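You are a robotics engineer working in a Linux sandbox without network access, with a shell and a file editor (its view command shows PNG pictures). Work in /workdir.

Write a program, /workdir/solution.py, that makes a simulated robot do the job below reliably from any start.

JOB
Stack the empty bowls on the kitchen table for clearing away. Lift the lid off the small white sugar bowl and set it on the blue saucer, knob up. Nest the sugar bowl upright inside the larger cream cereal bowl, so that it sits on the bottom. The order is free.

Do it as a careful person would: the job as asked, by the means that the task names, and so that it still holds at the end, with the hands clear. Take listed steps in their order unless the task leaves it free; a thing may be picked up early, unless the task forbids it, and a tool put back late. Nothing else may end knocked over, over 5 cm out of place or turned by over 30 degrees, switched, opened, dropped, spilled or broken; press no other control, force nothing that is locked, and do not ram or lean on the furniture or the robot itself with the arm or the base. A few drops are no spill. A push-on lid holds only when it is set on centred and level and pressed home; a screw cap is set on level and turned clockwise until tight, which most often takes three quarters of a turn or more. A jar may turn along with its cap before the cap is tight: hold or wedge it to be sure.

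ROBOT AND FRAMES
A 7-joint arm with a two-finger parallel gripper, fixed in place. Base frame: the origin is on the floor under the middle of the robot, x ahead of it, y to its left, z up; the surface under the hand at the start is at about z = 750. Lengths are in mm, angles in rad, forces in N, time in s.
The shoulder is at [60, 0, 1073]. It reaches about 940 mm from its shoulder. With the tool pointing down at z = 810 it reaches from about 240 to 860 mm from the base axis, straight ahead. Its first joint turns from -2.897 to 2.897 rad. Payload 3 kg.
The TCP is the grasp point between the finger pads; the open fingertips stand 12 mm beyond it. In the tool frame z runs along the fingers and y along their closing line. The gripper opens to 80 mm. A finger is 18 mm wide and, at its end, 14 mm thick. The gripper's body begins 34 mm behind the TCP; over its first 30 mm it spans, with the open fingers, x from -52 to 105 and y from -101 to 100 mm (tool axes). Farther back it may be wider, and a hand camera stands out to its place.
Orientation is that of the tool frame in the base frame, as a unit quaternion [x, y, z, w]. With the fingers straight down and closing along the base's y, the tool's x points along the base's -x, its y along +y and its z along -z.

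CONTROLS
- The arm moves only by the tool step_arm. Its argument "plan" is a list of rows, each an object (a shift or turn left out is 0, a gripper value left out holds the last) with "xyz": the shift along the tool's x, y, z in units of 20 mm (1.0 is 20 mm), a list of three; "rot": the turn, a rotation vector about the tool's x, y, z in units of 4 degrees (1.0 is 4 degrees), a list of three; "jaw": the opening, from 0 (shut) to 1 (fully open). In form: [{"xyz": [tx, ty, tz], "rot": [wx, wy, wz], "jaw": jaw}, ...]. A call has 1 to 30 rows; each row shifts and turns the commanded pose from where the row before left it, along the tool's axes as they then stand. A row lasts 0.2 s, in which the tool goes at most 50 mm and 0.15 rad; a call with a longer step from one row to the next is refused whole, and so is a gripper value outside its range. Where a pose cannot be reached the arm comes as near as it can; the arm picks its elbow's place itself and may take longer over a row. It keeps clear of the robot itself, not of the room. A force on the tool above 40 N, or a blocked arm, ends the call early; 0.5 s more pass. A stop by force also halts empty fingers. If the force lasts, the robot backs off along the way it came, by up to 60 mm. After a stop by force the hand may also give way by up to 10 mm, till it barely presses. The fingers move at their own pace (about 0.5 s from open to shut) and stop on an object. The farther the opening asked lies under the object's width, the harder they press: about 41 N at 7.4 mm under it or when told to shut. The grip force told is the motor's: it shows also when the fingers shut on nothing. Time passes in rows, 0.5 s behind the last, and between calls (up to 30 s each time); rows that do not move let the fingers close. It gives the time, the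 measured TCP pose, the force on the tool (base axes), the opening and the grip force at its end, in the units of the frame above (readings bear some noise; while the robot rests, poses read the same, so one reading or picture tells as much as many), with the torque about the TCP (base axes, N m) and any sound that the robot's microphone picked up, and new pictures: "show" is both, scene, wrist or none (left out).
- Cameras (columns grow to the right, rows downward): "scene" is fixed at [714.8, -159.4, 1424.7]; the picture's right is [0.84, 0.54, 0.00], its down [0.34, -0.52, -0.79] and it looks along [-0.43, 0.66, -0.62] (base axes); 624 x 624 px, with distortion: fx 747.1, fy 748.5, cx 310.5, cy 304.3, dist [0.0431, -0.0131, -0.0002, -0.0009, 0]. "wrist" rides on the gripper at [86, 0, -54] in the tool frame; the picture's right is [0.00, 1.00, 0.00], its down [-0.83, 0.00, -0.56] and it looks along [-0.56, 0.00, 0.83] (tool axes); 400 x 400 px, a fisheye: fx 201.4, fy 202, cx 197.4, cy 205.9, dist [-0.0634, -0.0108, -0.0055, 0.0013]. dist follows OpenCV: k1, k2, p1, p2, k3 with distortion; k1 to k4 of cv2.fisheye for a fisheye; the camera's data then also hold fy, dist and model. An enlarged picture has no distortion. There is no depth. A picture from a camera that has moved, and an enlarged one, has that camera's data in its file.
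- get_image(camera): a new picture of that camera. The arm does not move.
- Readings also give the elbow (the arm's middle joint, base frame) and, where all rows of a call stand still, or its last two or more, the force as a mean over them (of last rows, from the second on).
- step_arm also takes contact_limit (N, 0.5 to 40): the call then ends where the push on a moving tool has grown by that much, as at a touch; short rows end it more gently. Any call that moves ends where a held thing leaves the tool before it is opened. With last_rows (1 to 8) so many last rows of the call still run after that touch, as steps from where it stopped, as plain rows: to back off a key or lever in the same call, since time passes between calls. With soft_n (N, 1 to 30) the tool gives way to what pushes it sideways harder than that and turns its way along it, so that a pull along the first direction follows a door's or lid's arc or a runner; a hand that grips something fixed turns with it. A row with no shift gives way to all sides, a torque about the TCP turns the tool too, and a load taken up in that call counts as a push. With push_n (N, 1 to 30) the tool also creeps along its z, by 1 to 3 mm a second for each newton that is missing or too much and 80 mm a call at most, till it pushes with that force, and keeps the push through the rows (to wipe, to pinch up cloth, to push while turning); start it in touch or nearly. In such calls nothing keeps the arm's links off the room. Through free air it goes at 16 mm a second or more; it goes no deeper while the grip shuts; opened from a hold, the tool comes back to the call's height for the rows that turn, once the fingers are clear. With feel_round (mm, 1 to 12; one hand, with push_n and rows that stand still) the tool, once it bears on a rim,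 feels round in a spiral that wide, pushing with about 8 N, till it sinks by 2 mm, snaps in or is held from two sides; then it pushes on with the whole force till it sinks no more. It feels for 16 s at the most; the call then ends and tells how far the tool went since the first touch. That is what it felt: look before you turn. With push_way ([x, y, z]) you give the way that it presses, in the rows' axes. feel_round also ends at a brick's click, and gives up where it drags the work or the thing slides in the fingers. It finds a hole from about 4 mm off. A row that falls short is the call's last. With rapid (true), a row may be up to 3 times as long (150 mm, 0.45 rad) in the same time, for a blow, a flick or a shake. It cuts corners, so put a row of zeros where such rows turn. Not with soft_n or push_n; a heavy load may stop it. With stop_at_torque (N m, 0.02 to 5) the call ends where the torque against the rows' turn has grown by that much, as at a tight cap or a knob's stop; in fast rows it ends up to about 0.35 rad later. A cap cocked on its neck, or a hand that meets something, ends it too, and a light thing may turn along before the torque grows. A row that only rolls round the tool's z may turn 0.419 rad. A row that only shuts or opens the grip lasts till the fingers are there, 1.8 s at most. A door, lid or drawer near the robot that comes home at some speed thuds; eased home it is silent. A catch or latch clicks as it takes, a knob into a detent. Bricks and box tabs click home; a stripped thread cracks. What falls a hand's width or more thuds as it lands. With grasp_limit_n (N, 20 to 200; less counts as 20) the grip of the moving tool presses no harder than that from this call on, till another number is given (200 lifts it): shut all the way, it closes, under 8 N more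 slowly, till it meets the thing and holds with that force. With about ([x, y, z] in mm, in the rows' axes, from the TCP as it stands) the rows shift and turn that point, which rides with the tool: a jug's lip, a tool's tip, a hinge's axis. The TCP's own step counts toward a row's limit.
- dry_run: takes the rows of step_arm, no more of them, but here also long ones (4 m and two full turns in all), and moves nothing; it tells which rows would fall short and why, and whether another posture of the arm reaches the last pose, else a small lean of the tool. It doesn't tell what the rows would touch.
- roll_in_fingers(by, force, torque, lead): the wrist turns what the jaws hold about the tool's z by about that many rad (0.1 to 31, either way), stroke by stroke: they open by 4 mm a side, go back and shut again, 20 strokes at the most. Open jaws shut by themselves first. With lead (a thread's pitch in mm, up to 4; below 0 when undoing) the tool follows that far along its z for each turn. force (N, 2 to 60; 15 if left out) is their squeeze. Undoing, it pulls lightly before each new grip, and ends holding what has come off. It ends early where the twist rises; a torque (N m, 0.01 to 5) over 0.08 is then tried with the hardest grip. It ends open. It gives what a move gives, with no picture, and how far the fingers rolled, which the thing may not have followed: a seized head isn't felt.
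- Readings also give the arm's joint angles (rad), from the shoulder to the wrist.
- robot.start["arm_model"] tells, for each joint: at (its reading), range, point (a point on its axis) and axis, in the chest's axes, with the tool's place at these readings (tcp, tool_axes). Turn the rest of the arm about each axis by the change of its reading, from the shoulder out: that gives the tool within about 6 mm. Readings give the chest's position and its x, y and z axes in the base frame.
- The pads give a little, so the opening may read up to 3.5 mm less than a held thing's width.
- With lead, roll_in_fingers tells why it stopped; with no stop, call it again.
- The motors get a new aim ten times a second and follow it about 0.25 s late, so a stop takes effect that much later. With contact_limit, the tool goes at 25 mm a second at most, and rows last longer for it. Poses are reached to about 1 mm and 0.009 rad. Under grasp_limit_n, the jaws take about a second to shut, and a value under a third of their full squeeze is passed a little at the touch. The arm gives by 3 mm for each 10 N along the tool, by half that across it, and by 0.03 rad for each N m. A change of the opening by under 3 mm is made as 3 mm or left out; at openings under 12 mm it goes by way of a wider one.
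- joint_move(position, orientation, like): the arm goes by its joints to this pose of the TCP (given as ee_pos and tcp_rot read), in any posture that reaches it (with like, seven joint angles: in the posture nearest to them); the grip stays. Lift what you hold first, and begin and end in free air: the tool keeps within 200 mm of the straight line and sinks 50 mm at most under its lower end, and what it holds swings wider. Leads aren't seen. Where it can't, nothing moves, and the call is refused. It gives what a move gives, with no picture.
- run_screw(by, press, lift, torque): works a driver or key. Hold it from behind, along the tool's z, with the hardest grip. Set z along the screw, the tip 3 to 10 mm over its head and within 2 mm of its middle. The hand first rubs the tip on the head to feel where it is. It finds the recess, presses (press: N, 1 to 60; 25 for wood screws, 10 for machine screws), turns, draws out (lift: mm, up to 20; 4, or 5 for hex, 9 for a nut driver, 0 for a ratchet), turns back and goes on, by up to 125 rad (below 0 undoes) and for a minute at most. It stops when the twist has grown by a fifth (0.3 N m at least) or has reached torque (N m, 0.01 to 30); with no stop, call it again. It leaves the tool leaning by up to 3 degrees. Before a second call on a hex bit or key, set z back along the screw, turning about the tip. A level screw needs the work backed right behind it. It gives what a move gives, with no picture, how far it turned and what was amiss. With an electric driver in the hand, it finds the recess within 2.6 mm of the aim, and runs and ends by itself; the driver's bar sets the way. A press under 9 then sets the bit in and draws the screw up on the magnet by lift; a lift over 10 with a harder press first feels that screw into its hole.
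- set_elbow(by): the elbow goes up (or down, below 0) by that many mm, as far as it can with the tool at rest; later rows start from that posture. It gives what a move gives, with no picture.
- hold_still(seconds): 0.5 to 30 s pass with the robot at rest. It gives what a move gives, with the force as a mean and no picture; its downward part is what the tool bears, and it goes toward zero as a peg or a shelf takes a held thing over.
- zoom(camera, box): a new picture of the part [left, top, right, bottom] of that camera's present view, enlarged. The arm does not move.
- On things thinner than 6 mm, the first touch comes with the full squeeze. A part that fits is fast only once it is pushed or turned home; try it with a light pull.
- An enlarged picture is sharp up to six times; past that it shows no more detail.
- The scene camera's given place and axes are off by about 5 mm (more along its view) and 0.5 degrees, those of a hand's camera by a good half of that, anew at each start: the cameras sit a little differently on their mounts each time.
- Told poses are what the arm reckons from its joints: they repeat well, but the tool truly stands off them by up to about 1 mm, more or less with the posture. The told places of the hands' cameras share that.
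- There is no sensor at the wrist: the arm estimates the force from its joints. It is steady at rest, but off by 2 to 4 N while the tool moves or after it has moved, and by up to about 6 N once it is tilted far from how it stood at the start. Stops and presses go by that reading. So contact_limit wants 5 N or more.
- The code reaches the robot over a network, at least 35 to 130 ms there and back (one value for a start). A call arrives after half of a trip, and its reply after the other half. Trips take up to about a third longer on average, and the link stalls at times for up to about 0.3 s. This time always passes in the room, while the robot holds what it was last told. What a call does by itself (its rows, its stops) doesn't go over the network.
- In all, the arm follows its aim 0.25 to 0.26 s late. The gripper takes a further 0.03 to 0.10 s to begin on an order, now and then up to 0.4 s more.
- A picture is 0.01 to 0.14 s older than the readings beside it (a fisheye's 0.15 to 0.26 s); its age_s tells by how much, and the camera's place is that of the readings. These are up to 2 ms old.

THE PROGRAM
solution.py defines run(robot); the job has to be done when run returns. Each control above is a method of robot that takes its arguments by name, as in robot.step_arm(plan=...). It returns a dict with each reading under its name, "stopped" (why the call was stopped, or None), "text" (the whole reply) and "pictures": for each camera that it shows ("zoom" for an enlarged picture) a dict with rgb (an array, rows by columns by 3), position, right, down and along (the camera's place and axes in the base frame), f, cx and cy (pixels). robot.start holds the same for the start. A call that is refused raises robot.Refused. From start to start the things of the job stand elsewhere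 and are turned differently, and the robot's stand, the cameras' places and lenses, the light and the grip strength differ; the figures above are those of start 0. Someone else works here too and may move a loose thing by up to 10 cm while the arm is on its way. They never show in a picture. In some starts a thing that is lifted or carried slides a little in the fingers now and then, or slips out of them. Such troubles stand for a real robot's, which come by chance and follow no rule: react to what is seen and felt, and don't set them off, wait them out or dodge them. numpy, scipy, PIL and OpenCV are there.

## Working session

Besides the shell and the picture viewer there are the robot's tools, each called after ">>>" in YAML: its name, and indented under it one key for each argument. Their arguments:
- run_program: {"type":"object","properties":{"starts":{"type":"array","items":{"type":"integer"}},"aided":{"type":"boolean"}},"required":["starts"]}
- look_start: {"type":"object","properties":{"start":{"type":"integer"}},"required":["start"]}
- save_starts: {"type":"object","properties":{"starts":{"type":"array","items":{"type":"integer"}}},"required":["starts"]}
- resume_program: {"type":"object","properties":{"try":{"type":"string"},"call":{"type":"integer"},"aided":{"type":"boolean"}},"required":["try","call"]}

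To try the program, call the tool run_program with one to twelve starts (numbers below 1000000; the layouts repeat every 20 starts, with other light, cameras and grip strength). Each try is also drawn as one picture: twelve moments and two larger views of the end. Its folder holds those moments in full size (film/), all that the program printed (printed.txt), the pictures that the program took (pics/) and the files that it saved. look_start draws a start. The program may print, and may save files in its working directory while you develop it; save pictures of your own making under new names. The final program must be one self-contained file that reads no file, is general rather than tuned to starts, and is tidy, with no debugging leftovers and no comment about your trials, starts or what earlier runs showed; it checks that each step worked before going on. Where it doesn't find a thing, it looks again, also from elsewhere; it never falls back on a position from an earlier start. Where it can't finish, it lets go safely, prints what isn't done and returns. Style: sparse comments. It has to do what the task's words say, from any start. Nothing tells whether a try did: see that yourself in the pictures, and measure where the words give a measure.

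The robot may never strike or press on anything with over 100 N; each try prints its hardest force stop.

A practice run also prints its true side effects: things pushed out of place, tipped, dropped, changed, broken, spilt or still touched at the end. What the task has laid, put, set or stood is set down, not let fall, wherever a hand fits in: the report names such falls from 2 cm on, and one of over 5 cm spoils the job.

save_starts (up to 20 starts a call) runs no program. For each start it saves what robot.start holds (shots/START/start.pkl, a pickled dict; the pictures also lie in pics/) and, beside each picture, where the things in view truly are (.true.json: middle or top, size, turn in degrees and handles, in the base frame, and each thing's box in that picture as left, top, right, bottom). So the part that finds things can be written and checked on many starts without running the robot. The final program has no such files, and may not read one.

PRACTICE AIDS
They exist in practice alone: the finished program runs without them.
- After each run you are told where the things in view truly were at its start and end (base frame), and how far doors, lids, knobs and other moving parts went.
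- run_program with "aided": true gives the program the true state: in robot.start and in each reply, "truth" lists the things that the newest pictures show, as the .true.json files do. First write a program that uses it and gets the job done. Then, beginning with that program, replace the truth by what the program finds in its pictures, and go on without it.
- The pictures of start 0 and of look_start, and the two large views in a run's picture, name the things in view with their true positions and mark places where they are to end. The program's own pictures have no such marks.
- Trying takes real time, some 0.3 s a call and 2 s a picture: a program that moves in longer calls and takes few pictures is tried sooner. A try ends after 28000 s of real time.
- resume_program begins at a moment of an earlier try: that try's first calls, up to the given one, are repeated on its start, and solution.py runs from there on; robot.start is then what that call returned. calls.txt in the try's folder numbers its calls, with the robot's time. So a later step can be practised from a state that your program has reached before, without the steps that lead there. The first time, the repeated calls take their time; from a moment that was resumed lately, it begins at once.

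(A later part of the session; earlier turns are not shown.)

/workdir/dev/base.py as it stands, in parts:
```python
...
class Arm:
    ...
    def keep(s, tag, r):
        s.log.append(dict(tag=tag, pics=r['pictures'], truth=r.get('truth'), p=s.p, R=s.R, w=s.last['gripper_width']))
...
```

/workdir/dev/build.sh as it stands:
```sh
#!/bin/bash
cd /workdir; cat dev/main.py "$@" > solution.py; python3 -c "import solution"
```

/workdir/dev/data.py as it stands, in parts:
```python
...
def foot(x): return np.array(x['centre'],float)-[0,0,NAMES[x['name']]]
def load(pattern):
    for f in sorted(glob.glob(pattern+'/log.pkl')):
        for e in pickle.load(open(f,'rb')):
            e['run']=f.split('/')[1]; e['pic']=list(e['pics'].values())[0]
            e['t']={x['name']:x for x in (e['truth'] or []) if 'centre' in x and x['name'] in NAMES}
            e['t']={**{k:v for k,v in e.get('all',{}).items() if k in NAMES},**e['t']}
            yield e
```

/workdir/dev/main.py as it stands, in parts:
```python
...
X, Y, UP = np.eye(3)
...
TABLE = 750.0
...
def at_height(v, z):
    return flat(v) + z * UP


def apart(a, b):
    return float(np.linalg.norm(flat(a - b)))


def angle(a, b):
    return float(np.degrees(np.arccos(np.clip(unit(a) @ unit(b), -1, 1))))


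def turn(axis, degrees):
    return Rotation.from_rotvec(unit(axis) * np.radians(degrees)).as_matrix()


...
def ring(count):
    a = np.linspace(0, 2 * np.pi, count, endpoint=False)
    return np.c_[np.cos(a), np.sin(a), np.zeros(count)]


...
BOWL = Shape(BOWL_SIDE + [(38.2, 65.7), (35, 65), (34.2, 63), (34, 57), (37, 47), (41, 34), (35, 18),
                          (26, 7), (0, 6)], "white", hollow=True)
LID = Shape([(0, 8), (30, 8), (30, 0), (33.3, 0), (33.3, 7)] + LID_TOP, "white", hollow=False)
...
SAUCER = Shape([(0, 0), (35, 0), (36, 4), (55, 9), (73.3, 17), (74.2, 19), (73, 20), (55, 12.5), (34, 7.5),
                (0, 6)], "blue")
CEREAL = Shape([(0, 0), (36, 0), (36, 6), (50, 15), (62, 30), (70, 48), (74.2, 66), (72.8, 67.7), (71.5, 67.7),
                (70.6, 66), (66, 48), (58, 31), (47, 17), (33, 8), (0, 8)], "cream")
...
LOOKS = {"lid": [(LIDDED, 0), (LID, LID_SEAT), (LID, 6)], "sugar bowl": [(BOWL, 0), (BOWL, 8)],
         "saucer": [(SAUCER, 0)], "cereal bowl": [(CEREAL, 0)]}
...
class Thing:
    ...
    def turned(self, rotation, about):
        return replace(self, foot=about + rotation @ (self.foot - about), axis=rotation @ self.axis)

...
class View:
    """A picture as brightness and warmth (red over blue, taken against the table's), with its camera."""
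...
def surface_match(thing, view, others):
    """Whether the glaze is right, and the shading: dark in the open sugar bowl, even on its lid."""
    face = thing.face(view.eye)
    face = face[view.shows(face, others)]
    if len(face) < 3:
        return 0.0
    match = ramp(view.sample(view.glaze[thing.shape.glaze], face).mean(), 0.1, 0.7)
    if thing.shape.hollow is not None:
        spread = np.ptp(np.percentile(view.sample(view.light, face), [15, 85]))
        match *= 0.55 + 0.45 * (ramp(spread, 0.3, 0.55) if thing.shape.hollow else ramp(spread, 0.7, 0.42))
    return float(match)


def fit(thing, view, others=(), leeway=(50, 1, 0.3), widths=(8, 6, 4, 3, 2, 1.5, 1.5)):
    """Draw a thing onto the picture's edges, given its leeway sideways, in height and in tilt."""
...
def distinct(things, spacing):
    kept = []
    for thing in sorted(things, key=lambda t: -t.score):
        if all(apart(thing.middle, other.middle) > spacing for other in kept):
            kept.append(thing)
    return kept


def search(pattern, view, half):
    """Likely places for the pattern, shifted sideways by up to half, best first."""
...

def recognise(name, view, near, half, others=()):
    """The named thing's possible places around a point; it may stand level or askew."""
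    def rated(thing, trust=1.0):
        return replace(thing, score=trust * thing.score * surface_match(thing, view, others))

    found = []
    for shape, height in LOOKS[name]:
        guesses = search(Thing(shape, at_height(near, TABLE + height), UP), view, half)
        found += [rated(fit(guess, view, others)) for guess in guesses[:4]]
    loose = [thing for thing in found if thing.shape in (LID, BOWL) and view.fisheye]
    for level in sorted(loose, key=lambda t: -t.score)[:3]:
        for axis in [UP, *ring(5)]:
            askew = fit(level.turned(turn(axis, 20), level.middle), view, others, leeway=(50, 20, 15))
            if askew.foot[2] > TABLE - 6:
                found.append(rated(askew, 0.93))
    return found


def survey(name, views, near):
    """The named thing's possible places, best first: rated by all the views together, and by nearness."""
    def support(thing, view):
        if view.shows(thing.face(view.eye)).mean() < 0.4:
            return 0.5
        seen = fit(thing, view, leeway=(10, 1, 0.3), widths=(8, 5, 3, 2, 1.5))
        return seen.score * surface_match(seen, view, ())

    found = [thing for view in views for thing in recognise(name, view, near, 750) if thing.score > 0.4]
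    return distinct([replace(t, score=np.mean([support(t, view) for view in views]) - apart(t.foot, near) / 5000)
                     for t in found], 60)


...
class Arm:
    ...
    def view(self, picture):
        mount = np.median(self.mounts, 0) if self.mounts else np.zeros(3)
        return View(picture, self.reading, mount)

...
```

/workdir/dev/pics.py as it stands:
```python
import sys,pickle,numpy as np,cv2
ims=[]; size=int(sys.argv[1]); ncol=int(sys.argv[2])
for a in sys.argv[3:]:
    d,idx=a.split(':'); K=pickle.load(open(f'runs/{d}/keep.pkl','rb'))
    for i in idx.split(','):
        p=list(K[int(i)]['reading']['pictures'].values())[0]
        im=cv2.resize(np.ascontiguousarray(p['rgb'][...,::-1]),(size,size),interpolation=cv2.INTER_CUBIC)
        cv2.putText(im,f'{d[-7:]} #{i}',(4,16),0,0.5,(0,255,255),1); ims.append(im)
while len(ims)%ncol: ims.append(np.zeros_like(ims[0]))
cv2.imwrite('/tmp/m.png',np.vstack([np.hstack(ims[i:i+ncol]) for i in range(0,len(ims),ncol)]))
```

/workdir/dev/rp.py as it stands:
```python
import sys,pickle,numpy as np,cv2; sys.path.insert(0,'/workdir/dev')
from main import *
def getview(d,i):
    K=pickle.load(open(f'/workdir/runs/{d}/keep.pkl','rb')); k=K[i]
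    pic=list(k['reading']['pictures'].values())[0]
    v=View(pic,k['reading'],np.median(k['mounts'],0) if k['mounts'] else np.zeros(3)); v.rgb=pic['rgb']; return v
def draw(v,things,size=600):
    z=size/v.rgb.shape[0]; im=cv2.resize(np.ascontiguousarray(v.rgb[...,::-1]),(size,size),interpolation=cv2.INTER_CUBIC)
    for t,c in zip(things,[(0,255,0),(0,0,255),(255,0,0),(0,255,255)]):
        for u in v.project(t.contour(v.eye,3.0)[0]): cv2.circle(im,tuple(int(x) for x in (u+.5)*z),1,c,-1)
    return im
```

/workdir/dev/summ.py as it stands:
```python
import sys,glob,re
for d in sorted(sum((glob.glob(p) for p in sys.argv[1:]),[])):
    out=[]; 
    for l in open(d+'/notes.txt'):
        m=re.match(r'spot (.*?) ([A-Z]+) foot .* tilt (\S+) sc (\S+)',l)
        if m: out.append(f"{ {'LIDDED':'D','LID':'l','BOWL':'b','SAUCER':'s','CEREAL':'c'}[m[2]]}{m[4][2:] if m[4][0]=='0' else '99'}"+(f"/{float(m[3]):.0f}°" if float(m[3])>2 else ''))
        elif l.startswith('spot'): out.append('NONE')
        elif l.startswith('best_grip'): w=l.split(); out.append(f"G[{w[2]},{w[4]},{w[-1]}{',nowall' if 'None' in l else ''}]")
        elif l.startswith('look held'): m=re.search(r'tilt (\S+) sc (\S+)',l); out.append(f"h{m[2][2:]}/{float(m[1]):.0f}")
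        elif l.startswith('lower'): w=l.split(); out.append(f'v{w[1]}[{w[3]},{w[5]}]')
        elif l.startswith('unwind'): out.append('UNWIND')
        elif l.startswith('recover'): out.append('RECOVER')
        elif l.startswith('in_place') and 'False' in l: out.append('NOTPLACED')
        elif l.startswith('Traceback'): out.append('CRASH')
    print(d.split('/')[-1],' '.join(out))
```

```bash
cd /workdir && python3 dev/summ.py 'runs/016*' | cut -c1-420; sed -n 22,62p runs/016_start1003/notes.txt | cut -c1-150; python3 dev/pics.py 330 4 016_start1004:$(grep -A3 -m4 'recover done' runs/016_start1004/notes.txt | grep -o 'look #[0-9]*' | tail -1 | tr -dc 0-9) >/dev/null; for s in 1004 1005 1006; do grep -n -m1 -B1 -A14 'sugar bowl None' runs/016_start$s/notes.txt | grep -o 'look #[0-9]*' | tr '\n' ' '; echo; done
```

```text
016_start1001 s99 s99 D87 D89 G[0,12,4.0] D90 RECOVER s99 D86 G[0,12,4.0] D91 h92/0 h90/1 s99 h90/0 v-0.6[4,12] s99 l93 c96 c95 b95 G[10,15,6.0] b95 h88/1 RECOVER c94 b97 G[3,9,3.3] b87 h87/0 h94/0 c95 h93/0 v-0.1[3,9] c93 b98 s99 l93
016_start1002 s99 s99 D88 l88 G[0,0,0.0] l91 h94/0 RECOVER s99 l84 l88 G[0,0,0.0] l89/3° G[0,3,1.1] l90/4° h94/3 h93/0 s98 h96/1 v-0.4[4,1] s99 l94 c95 c92 b94 G[3,9,3.3] b94 h91/1 RECOVER c92 b95 G[4,9,3.4] b95 RECOVER c93 b95 b95 G[4,9,3.4] b96 h97/1 RECOVER c94 b94 G[4,9,3.4] b97 h94/1 h90/0 c97 h94/0 v0.3[1,9] c95 b96 s99 l94
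016_start1003 s99 s99 D90 l89 G[0,0,0.0] l94 h96/1 RECOVER s97 l78/12° G[0,9,2.9] l83/11° h93/12 h89/1 s98 h93/1 v0.7[1,4] s99 l90 c98 c99 b92 G[1,17,5.9] b91 h89/1 RECOVER c99 b85 G[1,17,5.9] b88/8° h84/5 v-1.0[4,15] RECOVER c99 b90 G[1,17,5.9] b89/8° h89/5 h90/0 c98 h94/0 v0.7[3,22] c97 b99 s99 l95
016_start1004 s99 s99 l87 l89 G[0,0,0.0] l94 h93/1 RECOVER s99 l85 l85 G[0,0,0.0] l89/3° G[0,3,1.0] l89/3° h89/2 RECOVER s99 l86 l85/4° G[0,4,1.2] l89/3° RECOVER s99 l87 G[0,0,0.0] l88/3° h93/0 h92/2 s99 h95/1 v0.2[6,1] s99 l93 c99 c99 b94 G[13,9,5.3] b96 h98/2 RECOVER c99 b65/32° b63/37° G[1,22,7.5] NONE RECOVER c99 NONE NONE NONE NONE b72/27° b64/20° G[5,8,3.3] NONE RECOVER c99 NONE NONE NONE NONE b74/28° NONE RECO
016_start1005 s99 s99 D92 D92 G[0,3,1.0] D95 h94/1 h86/2 s98 RECOVER s99 l92 G[45,0,4.5] l99 h91/1 h87/1 s99 h95/1 v-0.0[45,1] s99 l92 c99 c99 b97 G[3,9,3.5] b94 h90/1 RECOVER c99 NONE NONE b81 NONE NONE b76 NONE b68 NONE b79 NONE RECOVER c99 NONE NONE NONE b69 NONE b73 NONE b80 NONE RECOVER c99 NONE NONE b79 NONE b69 NONE b76 NONE b68 NONE RECOVER c99 NONE NONE b79 NONE NONE b82 NONE b82 NONE b69 NONE RECOVER c99 NO
016_start1006 s94 s95 D85 l85 G[0,0,0.0] D88 h93/1 RECOVER s94 NONE l79/22° NONE l81/21° l73/31° l85/22° l76/21° G[0,13,4.8] l78/22° h89/22 h90/1 s91 h95/0 v0.1[3,10] s93 l90 c97 c95 b95 G[3,9,3.3] b92 h90/1 RECOVER c98 NONE NONE NONE NONE RECOVER c99 NONE NONE NONE RECOVER c99 NONE NONE NONE RECOVER c96 NONE NONE NONE RECOVER c96 NONE NONE NONE NONE b69/19° b74/9° b81/8° G[8,9,48.3] NONE RECOVER UNWIND c99 b78/9° G[
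016_start1007 s99 s99 D89 D92 G[0,9,3.0] D90 RECOVER s99 l88 G[0,9,3.0] D89 h92/0 h88/1 s95 h92/0 v0.0[1,8] s99 l96 c99 c99 b95 G[4,13,4.6] b93 h85/1 h93/7 c90 RECOVER c97 b99 G[34,9,6.6] b98 h93/0 h91/0 c95 h89/3 v-0.4[6,11] c97 b98 s99 l96
016_start1048 s99 s98 D89 D91 G[0,0,0.0] D92 h96/1 RECOVER s98 l78 l86 G[0,0,0.0] l88/3° h94/1 h90/1 s93 h97/1 v0.3[3,1] s97 l97 c98 c96 b95 G[3,9,3.3] b96 RECOVER c97 b95 G[3,9,3.3] b97 h92/2 h95/1 c94 h97/0 v0.1[0,12] c94 b99 s99 l95
016_start1062 s99 s99 D89 l90 G[0,0,0.0] l92 h93/1 RECOVER s99 l86 l84/7° G[0,7,2.4] l89/6° h90/5 h95/1 s99 h96/1 v-0.1[5,2] s99 l95 c96 c92 b95 G[3,9,3.3] b94 h90/2 h80/3 c97 RECOVER c93 b97 G[11,9,10.8] b98 h97/23 v-0.4[1,14] RECOVER c95 b98 G[4,9,9.9] b98 h91/1 h88/0 c97 h93/0 v0.5[5,9] c91 b96 s99 l96
016_start1073 s99 s99 D87 D86 G[0,18,6.0] D88 h89/0 h85/0 s99 RECOVER s99 l93 G[45,0,4.5] l99 h90/1 h91/0 s97 h98/0 v-0.4[35,1] s99 l95 c99 c93 b92 G[10,20,9.5] b96 h83/1 h85/1 c98 RECOVER c94 b99 G[11,9,16.1] b98 h92/1 h87/2 c99 h92/3 v-1.8[1,9] c92 b98 s99 l94
look held LID foot [741.1 228.7 835.8] tilt 1.1 sc 0.96 rel [ 1.2 -0.7 32. ]
follow [541. 109. 864.] twist 5 lean 1 err [16.1 12.9  0.6] w 0.0 F [-0.4, -0.2, 0.1] t 34.0 simulated slip
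jaw (11.0,) w 11.1 f 0.0 F [-0.3, -0.3, 0.2]
follow [558. 121. 895.] twist 5 lean 1 err [0.1 0.2 0. ] w 11.1 F [-1.1, -0.1, 0.2] t 36.3 
recover done
follow [472.  92. 930.] twist 0 lean 0 err [0.3 0.3 0.6] w 79.6 F [-1.2, -0.3, 0.6] t 37.5 
look #7 () mounts 5 [-3.2 -1.  -1.4]
spot saucer SAUCER foot [537.  107.7 749.5] tilt 0.0 sc 0.97
follow [488. 104. 930.] twist 0 lean 0 err [ 0.3  0.8 -0.6] w 79.6 F [-2.7, -0.4, -0.6] t 38.6 
look #8 () mounts 5 [-3.2 -1.  -1.4]
spot lid LID foot [572.1 128.9 766.6] tilt 11.6 sc 0.78
best_grip twist 0 lean 9 wall (array([1., 0., 0.]), np.float64(862.0862810503206)) strain 2.9
follow [556. 120. 859.] twist 1 lean 8 err [-0.5 -0.8  0.3] w 47.6 F [-0.1, 1.6, 0.4] t 41.7 
look #9 () mounts 5 [-3.2 -1.  -1.4]
spot lid LID foot [574.9 129.7 765.6] tilt 11.4 sc 0.83
follow [570. 127. 796.] twist 0 lean 9 err [ 0.8  0.5 -0.8] w 47.6 F [1.2, 0.8, 0.9] t 46.1 
look #10 () mounts 5 [-3.2 -1.  -1.4]
jaw (0,) w 18.9 f 37.5 F [0.3, 0.2, 0.7]
follow [570. 127. 828.] twist 0 lean 9 err [-0.2  0.   0.8] w 18.9 F [-0.4, 0.3, -0.7] t 49.0 
look #11 () mounts 5 [-3.2 -1.  -1.4]
look held LID foot [575.6 130.8 794.5] tilt 12.1 sc 0.93 rel [-0.9  0.3 34.5]
follow [538. 108. 867.] twist 1 lean 3 err [ 0.2 -0.3 -0.2] w 18.9 F [0.3, -0.1, -0.2] t 51.1 
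look #12 () mounts 5 [-3.2 -1.  -1.4]
look held LID foot [536.6 107.3 833.1] tilt 0.8 sc 0.89 rel [-0.4  0.4 33.2]
spot saucer SAUCER foot [538.7 108.9 749.6] tilt 0.0 sc 0.98
follow [541. 109. 817.] twist 1 lean 4 err [-0.   0.2  0.3] w 18.9 F [-2.3, -0.4, 0.0] t 53.4 
look #13 () mounts 5 [-3.2 -1.  -1.4]
look held LID foot [538.4 108.5 784.2] tilt 0.9 sc 0.93 rel [ 0.1 -0.  33. ]
follow [541. 110. 817.] twist 1 lean 4 err [ 0.3 -0.2 -0.3] w 18.9 F [-0.9, -0.4, 0.7] t 54.6 
follow [541. 110. 772.] twist 1 lean 4 err [ 0.4 -0.4 16.7] w 18.9 F [-0.9, 0.1, 0.9] t 57.6 stopped in row 12: the force on the tool changed by as mu
lower 0.7 twist 1 lean 4 [0.396, 0.422, -0.154, 2.349, 0.143, 0.449, -0.119]
jaw (29.9,) w 29.8 f 0.1 F [-1.0, -0.1, 0.6]
follow [541. 109. 880.] twist 1 lean 4 err [-0.2  0.5 -0.4] w 29.8 F [-0.1, -0.2, -1.4] t 60.9 
follow [470.  93. 930.] twist 0 lean 0 err [-0.2 -0.1 -0.4] w 80.0 F [-1.6, -0.5, -1.3] t 62.2 
look #14 () mounts 5 [-3.2 -1.  -1.4]
spot saucer SAUCER foot [539.3 108.7 749.3] tilt 0.0 sc 1.00
spot lid LID foot [538.9 107.5 757. ] tilt 0.1 sc 0.90
in_place lid True
follow [ 453. -117. 1010.] twist 0 lean 0 err [ 0.1 -0.4  0. ] w 80.0 F [-0.7, -0.1, -1.1] t 68.1 
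look #15 () mounts 5 [-3.2 -1.  -1.4]
spot cereal bowl CEREAL foot [385.6 -97.6 749.4] tilt 0.0 sc 0.98
look #36 look #37 look #38 look #39 look #40 look #41 
look #23 look #24 look #25 look #26 look #27 look #28 look #29 
look #30 look #31 look #32 look #33 look #34 look #35 look #36 look #37 
```

```bash
cd /workdir && for s in 1004 1005 1006; do n=$(grep -n 'simulated slip' runs/016_start$s/notes.txt | tail -1 | cut -d: -f1); sed -n "$n,+14p" runs/016_start$s/notes.txt | grep -E 'look #|spot' | cut -c1-90; grep -n -i 'jaw\": 0}\|jaw.: 0}' runs/016_start$s/calls.txt | cut -c1-100 | tail -3; done; head -5 runs/016_start1005/calls.txt | cut -c1-200; ls runs/016_start1005
```

```text
look #33 () mounts 5 [ 0.4 -0.4 -5.6]
spot cereal bowl CEREAL foot [414.9 115.6 749.4] tilt 0.0 sc 0.99
look #34 () mounts 5 [ 0.4 -0.4 -5.6]
spot sugar bowl BOWL foot [474.2 428.9 760.8] tilt 31.8 sc 0.65
look #35 () mounts 5 [ 0.4 -0.4 -5.6]
spot sugar bowl BOWL foot [493.1 418.1 774.8] tilt 36.7 sc 0.63
look #22 () mounts 5 [-2.8 -0.8  3.8]
spot cereal bowl CEREAL foot [358.8 237.5 749.7] tilt 0.0 sc 1.00
look #23 () mounts 5 [-2.8 -0.8  3.8]
spot sugar bowl None
look #24 () mounts 5 [-2.8 -0.8  3.8]
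look #25 ('scene',) mounts 5 [-2.8 -0.8  3.8]
look #26 () mounts 5 [-2.8 -0.8  3.8]
look #29 () mounts 5 [ 3.6  2.6 -6.6]
spot cereal bowl CEREAL foot [336.2 195.9 750. ] tilt 0.0 sc 0.98
look #30 () mounts 5 [ 3.6  2.6 -6.6]
spot sugar bowl None
look #31 () mounts 5 [ 3.6  2.6 -6.6]
spot sugar bowl None
look #32 () mounts 5 [ 3.6  2.6 -6.6]
1 4.8 s step_arm
2 4.9 s get_image
3 6.3 s step_arm
4 6.3 s get_image
5 19.3 s step_arm
calls.txt
film
film.png
keep.pkl
notes.txt
pics
printed.txt
solution.pygrep: warning: stray \ before "
grep: warning: stray \ before "
grep: warning: stray \ before "
```

```bash
cd /workdir && python3 dev/pics.py 420 3 016_start1004:34 016_start1005:23 016_start1006:30 016_start1004:35 016_start1005:22 016_start1006:31; for s in 1004 1005 1006; do t=$(grep 'simulated slip' runs/016_start$s/notes.txt | tail -1 | sed 's/.* t \([0-9.]*\) .*/\1/'); grep -A4 " $t s" runs/016_start$s/calls.txt | tr '\n' ';'; echo; done
```

```text
87 138.4 s step_arm;88 139.4 s step_arm;89 140.8 s step_arm;90 142.9 s step_arm;91 143.0 s get_image;
57 95.9 s step_arm;58 96.9 s step_arm;59 98.3 s step_arm;60 99.7 s step_arm;61 99.8 s get_image;
70 132.4 s step_arm;71 133.3 s step_arm;72 134.7 s step_arm;73 137.2 s step_arm;74 137.3 s get_image;
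```

View /tmp/m.png

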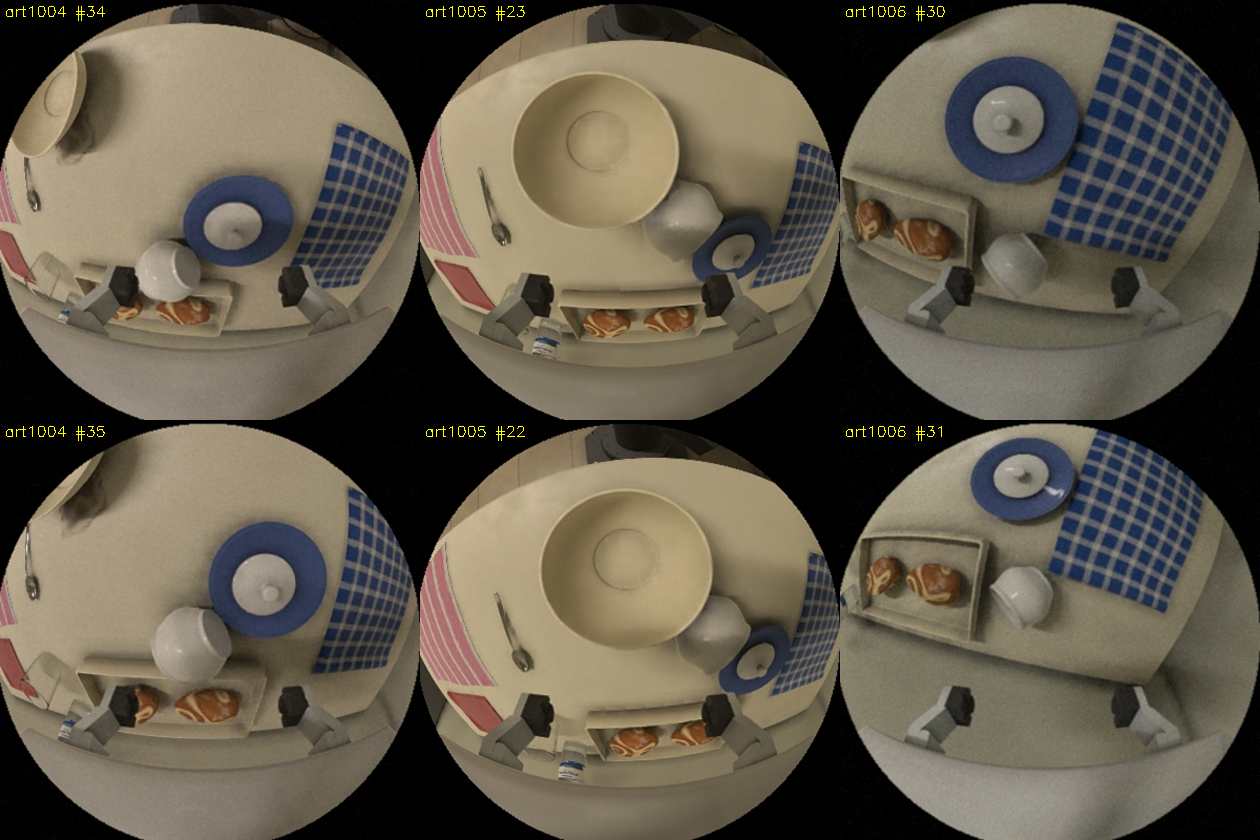

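```bash
cd /workdir && cat > solution.py <<'E'
def run(robot):
    r = robot.get_image(camera="scene")
    t = r["truth"]; t = t["things"] if isinstance(t, dict) else t
    print([x for x in t if x["name"] == "sugar bowl"])
E
```

```text
(no output)
```

>>> resume_program:
  try: "016_start1004"
  call: 90
  aided: true

```text
start 1004: the program ran to its end; ended at 143 s after 1 calls; force stops 0; side effects: sugar bowl tipped; picture: runs/017_start1004/film.png
truly, at the start (base frame, mm): sugar bowl lid middle [431.0, 686.0, 826.0], turned -15.0 degrees; saucer middle [365.0, 426.0, 760.0], turned 4.0 degrees; sugar bowl middle [431.0, 686.0, 782.0], turned -15.0 degrees; cereal bowl top [414.0, 115.0, 758.0], turned 46.0 degrees; bread roll middle [567.0, 528.0, 776.0]; tea towel middle [202.0, 586.0, 753.0], its own corners [[3.0, 549.0, 751.0], [8.0, 547.0, 753.0], [12.0, 552.0, 754.0], [15.0, 555.0, 756.0]], 26% lying open; bread tray middle [617.0, 482.0, 770.0], turned -45.0 degrees; bread roll middle [661.0, 433.0, 778.0]; cereal bowl middle [414.0, 115.0, 784.0], turned 46.0 degrees
truly, at the end (base frame, mm): sugar bowl lid middle [374.0, 423.0, 774.0], turned -22.0 degrees; saucer middle [365.0, 426.0, 760.0], turned 3.0 degrees; sugar bowl middle [476.0, 410.0, 794.0], turned -145.0 degrees; cereal bowl top [414.0, 115.0, 758.0], turned 46.0 degrees; cereal bowl middle [414.0, 115.0, 784.0], turned 46.0 degrees; teaspoon middle [580.0, 127.0, 757.0], turned 45.0 degrees; tumbler middle [754.0, 260.0, 796.0], turned -45.0 degrees; dish cloth middle [735.0, -73.0, 751.0], its own corners [[513.0, -71.0, 751.0], [725.0, -286.0, 751.0], [946.0, -77.0, 751.0], [733.0, 138.0, 751.0]], 100% lying open; bread roll middle [661.0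, 433.0, 778.0]; bread tray middle [617.0, 482.0, 770.0], turned -45.0 degrees; bread roll middle [567.0, 528.0, 776.0]
[{'name': 'sugar bowl', 'centre': [476.0, 410.0, 794.0], 'size': [89.0, 89.0, 65.0], 'yaw': -145.0, 'tilt': 100, 'foot_top_z': [738.0, 850.0]}]
```

>>> resume_program:
  try: "016_start1005"
  call: 60
  aided: true

```text
start 1005: the program ran to its end; ended at 100 s after 1 calls; force stops 0; side effects: sugar bowl tipped; picture: runs/018_start1005/film.png
truly, at the start (base frame, mm): sugar bowl lid middle [396.0, 721.0, 826.0], turned -15.0 degrees; saucer middle [339.0, 495.0, 760.0], turned -45.0 degrees; sugar bowl middle [396.0, 721.0, 782.0], turned -15.0 degrees; cereal bowl top [359.0, 238.0, 758.0], turned 5.0 degrees; cereal bowl middle [359.0, 238.0, 784.0], turned 5.0 degrees; teaspoon middle [544.0, 163.0, 757.0], turned 45.0 degrees; dish cloth middle [699.0, -38.0, 751.0], its own corners [[477.0, -35.0, 751.0], [690.0, -251.0, 751.0], [910.0, -42.0, 751.0], [698.0, 174.0, 751.0]], 100% lying open; tumbler middle [719.0, 295.0, 796.0], turned -45.0 degrees
truly, at the end (base frame, mm): sugar bowl lid middle [340.0, 495.0, 774.0], turned -11.0 degrees; saucer middle [339.0, 495.0, 760.0], turned -45.0 degrees; sugar bowl middle [354.0, 352.0, 791.0], turned -20.0 degrees; cereal bowl top [359.0, 236.0, 758.0], turned 5.0 degrees; cereal bowl middle [359.0, 236.0, 784.0], turned 5.0 degrees; teaspoon middle [544.0, 163.0, 757.0], turned 45.0 degrees; bread roll middle [626.0, 468.0, 778.0]; bread tray middle [581.0, 518.0, 770.0], turned -45.0 degrees; tumbler middle [719.0, 295.0, 796.0], turned -45.0 degrees; bread roll middle [532.0, 564.0, 776.0]; water bottle middle [792.0, 410.0, 856.0], turned -45.0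 degrees
[{'name': 'sugar bowl', 'centre': [354.0, 352.0, 791.0], 'size': [89.0, 89.0, 65.0], 'yaw': -20.0, 'tilt': 59, 'foot_top_z': [720.0, 862.0]}]
```

>>> resume_program:
  try: "016_start1006"
  call: 73
  aided: true

```text
start 1006: the program ran to its end; ended at 137 s after 1 calls; force stops 0; side effects: sugar bowl tipped; picture: runs/019_start1006/film.png
truly, at the start (base frame, mm): sugar bowl lid middle [431.0, 686.0, 826.0], turned -15.0 degrees; saucer middle [355.0, 460.0, 760.0], turned -43.0 degrees; sugar bowl middle [431.0, 686.0, 782.0], turned -15.0 degrees; cereal bowl top [339.0, 196.0, 758.0], turned -155.0 degrees; tea towel middle [202.0, 586.0, 753.0], its own corners [[3.0, 549.0, 751.0], [8.0, 547.0, 753.0], [12.0, 552.0, 754.0], [15.0, 555.0, 756.0]], 26% lying open
truly, at the end (base frame, mm): sugar bowl lid middle [355.0, 460.0, 774.0], turned -15.0 degrees; saucer middle [355.0, 460.0, 760.0], turned -43.0 degrees; sugar bowl middle [441.0, 623.0, 791.0], turned -22.0 degrees; cereal bowl top [339.0, 196.0, 758.0], turned -155.0 degrees; cereal bowl middle [339.0, 196.0, 784.0], turned -155.0 degrees; teaspoon middle [580.0, 127.0, 757.0], turned 45.0 degrees; bread roll middle [661.0, 433.0, 778.0]; bread roll middle [567.0, 528.0, 776.0]; bread tray middle [617.0, 482.0, 770.0], turned -45.0 degrees; tumbler middle [754.0, 260.0, 796.0], turned -45.0 degrees; tea towel middle [202.0, 586.0, 753.0], its own corners [[3.0, 549.0, 751.0], [8.0, 547.0, 753.0], [12.0, 552.0, 754.0], [15.0, 555.0, 756.0]], 26% lying open
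[{'name': 'sugar bowl', 'centre': [441.0, 623.0, 791.0], 'size': [89.0, 89.0, 65.0], 'yaw': -22.0, 'tilt': 59, 'foot_top_z': [730.0, 853.0]}]
```

```bash
cd /workdir && python3 - <<'E'
s=open('dev/main.py').read()
def rep(a,b):
    global s
    assert s.count(a)==1,a
    s=s.replace(a,b)
a=s.index('def recognise('); b=s.index('def survey(')
s=s[:a]+'''def recognise(name, view, near, half, others=()):
    """The named thing's possible places around a point; it may stand level or askew, or lie on its side."""
    def rated(thing, trust=1.0):
        return replace(thing, score=trust * thing.score * surface_match(thing, view, others))

    found = []
    for shape, height in LOOKS[name]:
        guesses = search(Thing(shape, at_height(near, TABLE + height), UP), view, half)
        found += [rated(fit(guess, view, others)) for guess in guesses[:4]]
    loose = sorted((t for t in found if t.shape in (LID, BOWL) and view.fisheye), key=lambda t: -t.score)
    for level in loose[:3]:
        for axis in [UP, *ring(5)]:
            askew = fit(level.turned(turn(axis, 20), level.middle), view, others, leeway=(50, 20, 15))
            if askew.foot[2] > TABLE - 6:
                found.append(rated(askew, 0.93))
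    if name == "sugar bowl" and max((t.score for t in found), default=0) < 0.88:
        for level in distinct(loose, 40)[:2]:
            lying = Thing(BOWL, at_height(level.middle, TABLE + 43 - BOWL.height / 2), UP)
            found += [rated(fit(lying.turned(turn(axis, tilt), lying.middle), view, others, leeway=(50, 3, 15)))
                      for tilt in (60, 100) for axis in ring(10)]
    return found


'''+s[b:]
rep('''    if thing.shape.hollow is not None:
''','''    if thing.shape.hollow is not None and thing.axis[2] > 0.7:
''')
open('dev/main.py','w').write(s)
E
cat > /tmp/l1.py <<'E'
import sys,re,time; sys.path.insert(0,'/workdir/dev')
from rp import *
cv2.setNumThreads(1)
S={'016_start1004':([476,410,794],33,[365,426],[414,115]),'016_start1005':([354,352,791],22,[339,495],[359,236]),'016_start1006':([441,623,791],29,[355,460],[339,196])}
for d,(c,i0,sa,ce) in S.items():
    K=pickle.load(open(f'/workdir/runs/{d}/keep.pkl','rb')); c=np.array(c,float); seen=[]
    oth=[Thing(SAUCER,np.r_[sa,750.],UP),Thing(CEREAL,np.r_[ce,750.],UP),Thing(LID,np.r_[sa,756.],UP)]
    for i in range(i0,len(K)):
        k=K[i]; p=list(k['reading']['pictures'].values())[0]
        if p.get('model')!='fisheye': continue
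        h=np.array(k['reading']['ee_pos'])
        if apart(h,c)>200 or any(np.linalg.norm(h-x)<25 for x in seen): continue
        seen.append(h); v=View(p,k['reading'],np.median(k['mounts'],0)); t0=time.time()
        f=sorted(recognise('sugar bowl',v,c+[30,-40,0],150,oth),key=lambda t:-t.score); t=f[0]
        alt=next((x for x in f if angle(x.axis,t.axis)>25),t)
        print(d[-4:],i,(h-c).round(),f'sc {t.score:.2f} tilt {angle(t.axis,UP):.0f} az {np.degrees(np.arctan2(t.axis[1],t.axis[0])):.0f} err',(t.middle-c).round(),f'| alt {alt.score:.2f} tilt {angle(alt.axis,UP):.0f} az {np.degrees(np.arctan2(alt.axis[1],alt.axis[0])):.0f}',f'{time.time()-t0:.1f}s')
E
OMP_NUM_THREADS=1 timeout 500 python3 /tmp/l1.py
```

```text
1004 34 [-130.  -71.  136.] sc 0.82 tilt 100 az -0 err [-1. -2.  2.] | alt 0.76 tilt 101 az 92 3.0s
1004 35 [-50. -32. 137.] sc 0.90 tilt 109 az -0 err [ 1. -1. -1.] | alt 0.85 tilt 123 az 51 3.0s
1004 36 [-50.  -6.  59.] sc 0.82 tilt 97 az -14 err [-1. -1. -1.] | alt 0.75 tilt 119 az 90 3.0s
1004 40 [-110. -106.  296.] sc 0.86 tilt 95 az 94 err [ 8. -5. -1.] | alt 0.86 tilt 112 az 4 3.0s
1004 42 [-47. -34. 216.] sc 0.86 tilt 128 az 55 err [ 2. -4.  2.] | alt 0.85 tilt 102 az -8 3.0s
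1004 43 [-144.  -46.  216.] sc 0.90 tilt 97 az -10 err [-1. -1.  0.] | alt 0.80 tilt 102 az 94 3.0s
1004 48 [ 30. -46.  64.] sc 0.86 tilt 100 az -10 err [ 0. -1.  1.] | alt 0.82 tilt 108 az 92 3.0s
1004 68 [-154.  -70.  216.] sc 0.90 tilt 96 az -9 err [-1. -2.  1.] | alt 0.82 tilt 67 az 33 2.9s
1004 115 [-152.  -40.  136.] sc 0.80 tilt 97 az -10 err [-2. -1.  0.] | alt 0.74 tilt 53 az -91 2.9s
1005 22 [ 26. -96. 139.] sc 0.81 tilt 62 az 95 err [-1. -2.  1.] | alt 0.72 tilt 110 az 96 2.9s
1005 23 [  4. -70. 139.] sc 0.81 tilt 64 az 94 err [-2. -2.  1.] | alt 0.70 tilt 123 az 58 2.8s
1005 24 [-33. -11. 299.] sc 0.72 tilt 85 az 90 err [-1. -1.  2.] | alt 0.70 tilt 24 az -86 3.0s
1005 26 [-26. -42. 218.] sc 0.82 tilt 63 az 92 err [-1. -3.  0.] | alt 0.69 tilt 125 az 57 3.0s
1005 27 [-32.  61. 219.] sc 0.83 tilt 103 az 87 err [-2. -1.  2.] | alt 0.81 tilt 0 az 163 3.1s
1005 28 [-33. -37. 139.] sc 0.83 tilt 61 az 92 err [-2. -2.  1.] | alt 0.74 tilt 126 az 22 3.1s
1005 142 [-49.  82. 140.] sc 0.80 tilt 7 az -132 err [  3.   4. -14.] | alt 0.79 tilt 59 az 93 2.9s
1006 30 [-90. -88. 138.] sc 0.54 tilt 97 az 123 err [ -1. -10.   3.] | alt 0.52 tilt 67 az 166 3.0s
1006 31 [-41. -10. 219.] sc 0.87 tilt 58 az -0 err [ 0. -0.  3.] | alt 0.66 tilt 99 az 94 3.3s
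1006 34 [-54. -89. 220.] sc 0.81 tilt 57 az 2 err [0. 0. 3.] | alt 0.64 tilt 24 az -69 3.5s
```

```bash
cd /workdir && cat > /tmp/l2.py <<'E'
import sys,re,time; sys.path.insert(0,'/workdir/dev')
from rp import *
v=getview('016_start1006',30); c=np.array([441,623,791.]); ax=turn(Y,59)@UP
t=Thing(BOWL,c-ax*BOWL.height/2,ax); u=fit(t,v,(),(50,3,15)); print(u.score,surface_match(u,v,()),u.middle-c)
G=search(Thing(BOWL,at_height(c+[30,-40,0],TABLE),UP),v,150); print([( (g.middle-c).round(),round(g.score,2)) for g in G[:5]])
g=cv2.cvtColor(cv2.resize((v.glaze['white']*v.open*255).astype(np.uint8),(500,500)),cv2.COLOR_GRAY2BGR)
cv2.imwrite('/tmp/m.png',np.hstack([draw(v,[u],500),g]))
E
python3 /tmp/l2.py
```

```text
0.8684751879129755 1.0 [ 0.60609363 -0.78726566  2.45612034]
[(array([ -82., -162.,   -8.]), np.float64(0.43)), (array([ -98., -158.,   -8.]), np.float64(0.42)), (array([ 8.,  2., -8.]), np.float64(0.39)), (array([-12., -18.,  -8.]), np.float64(0.34)), (array([12., 18., -8.]), np.float64(0.3))]
```

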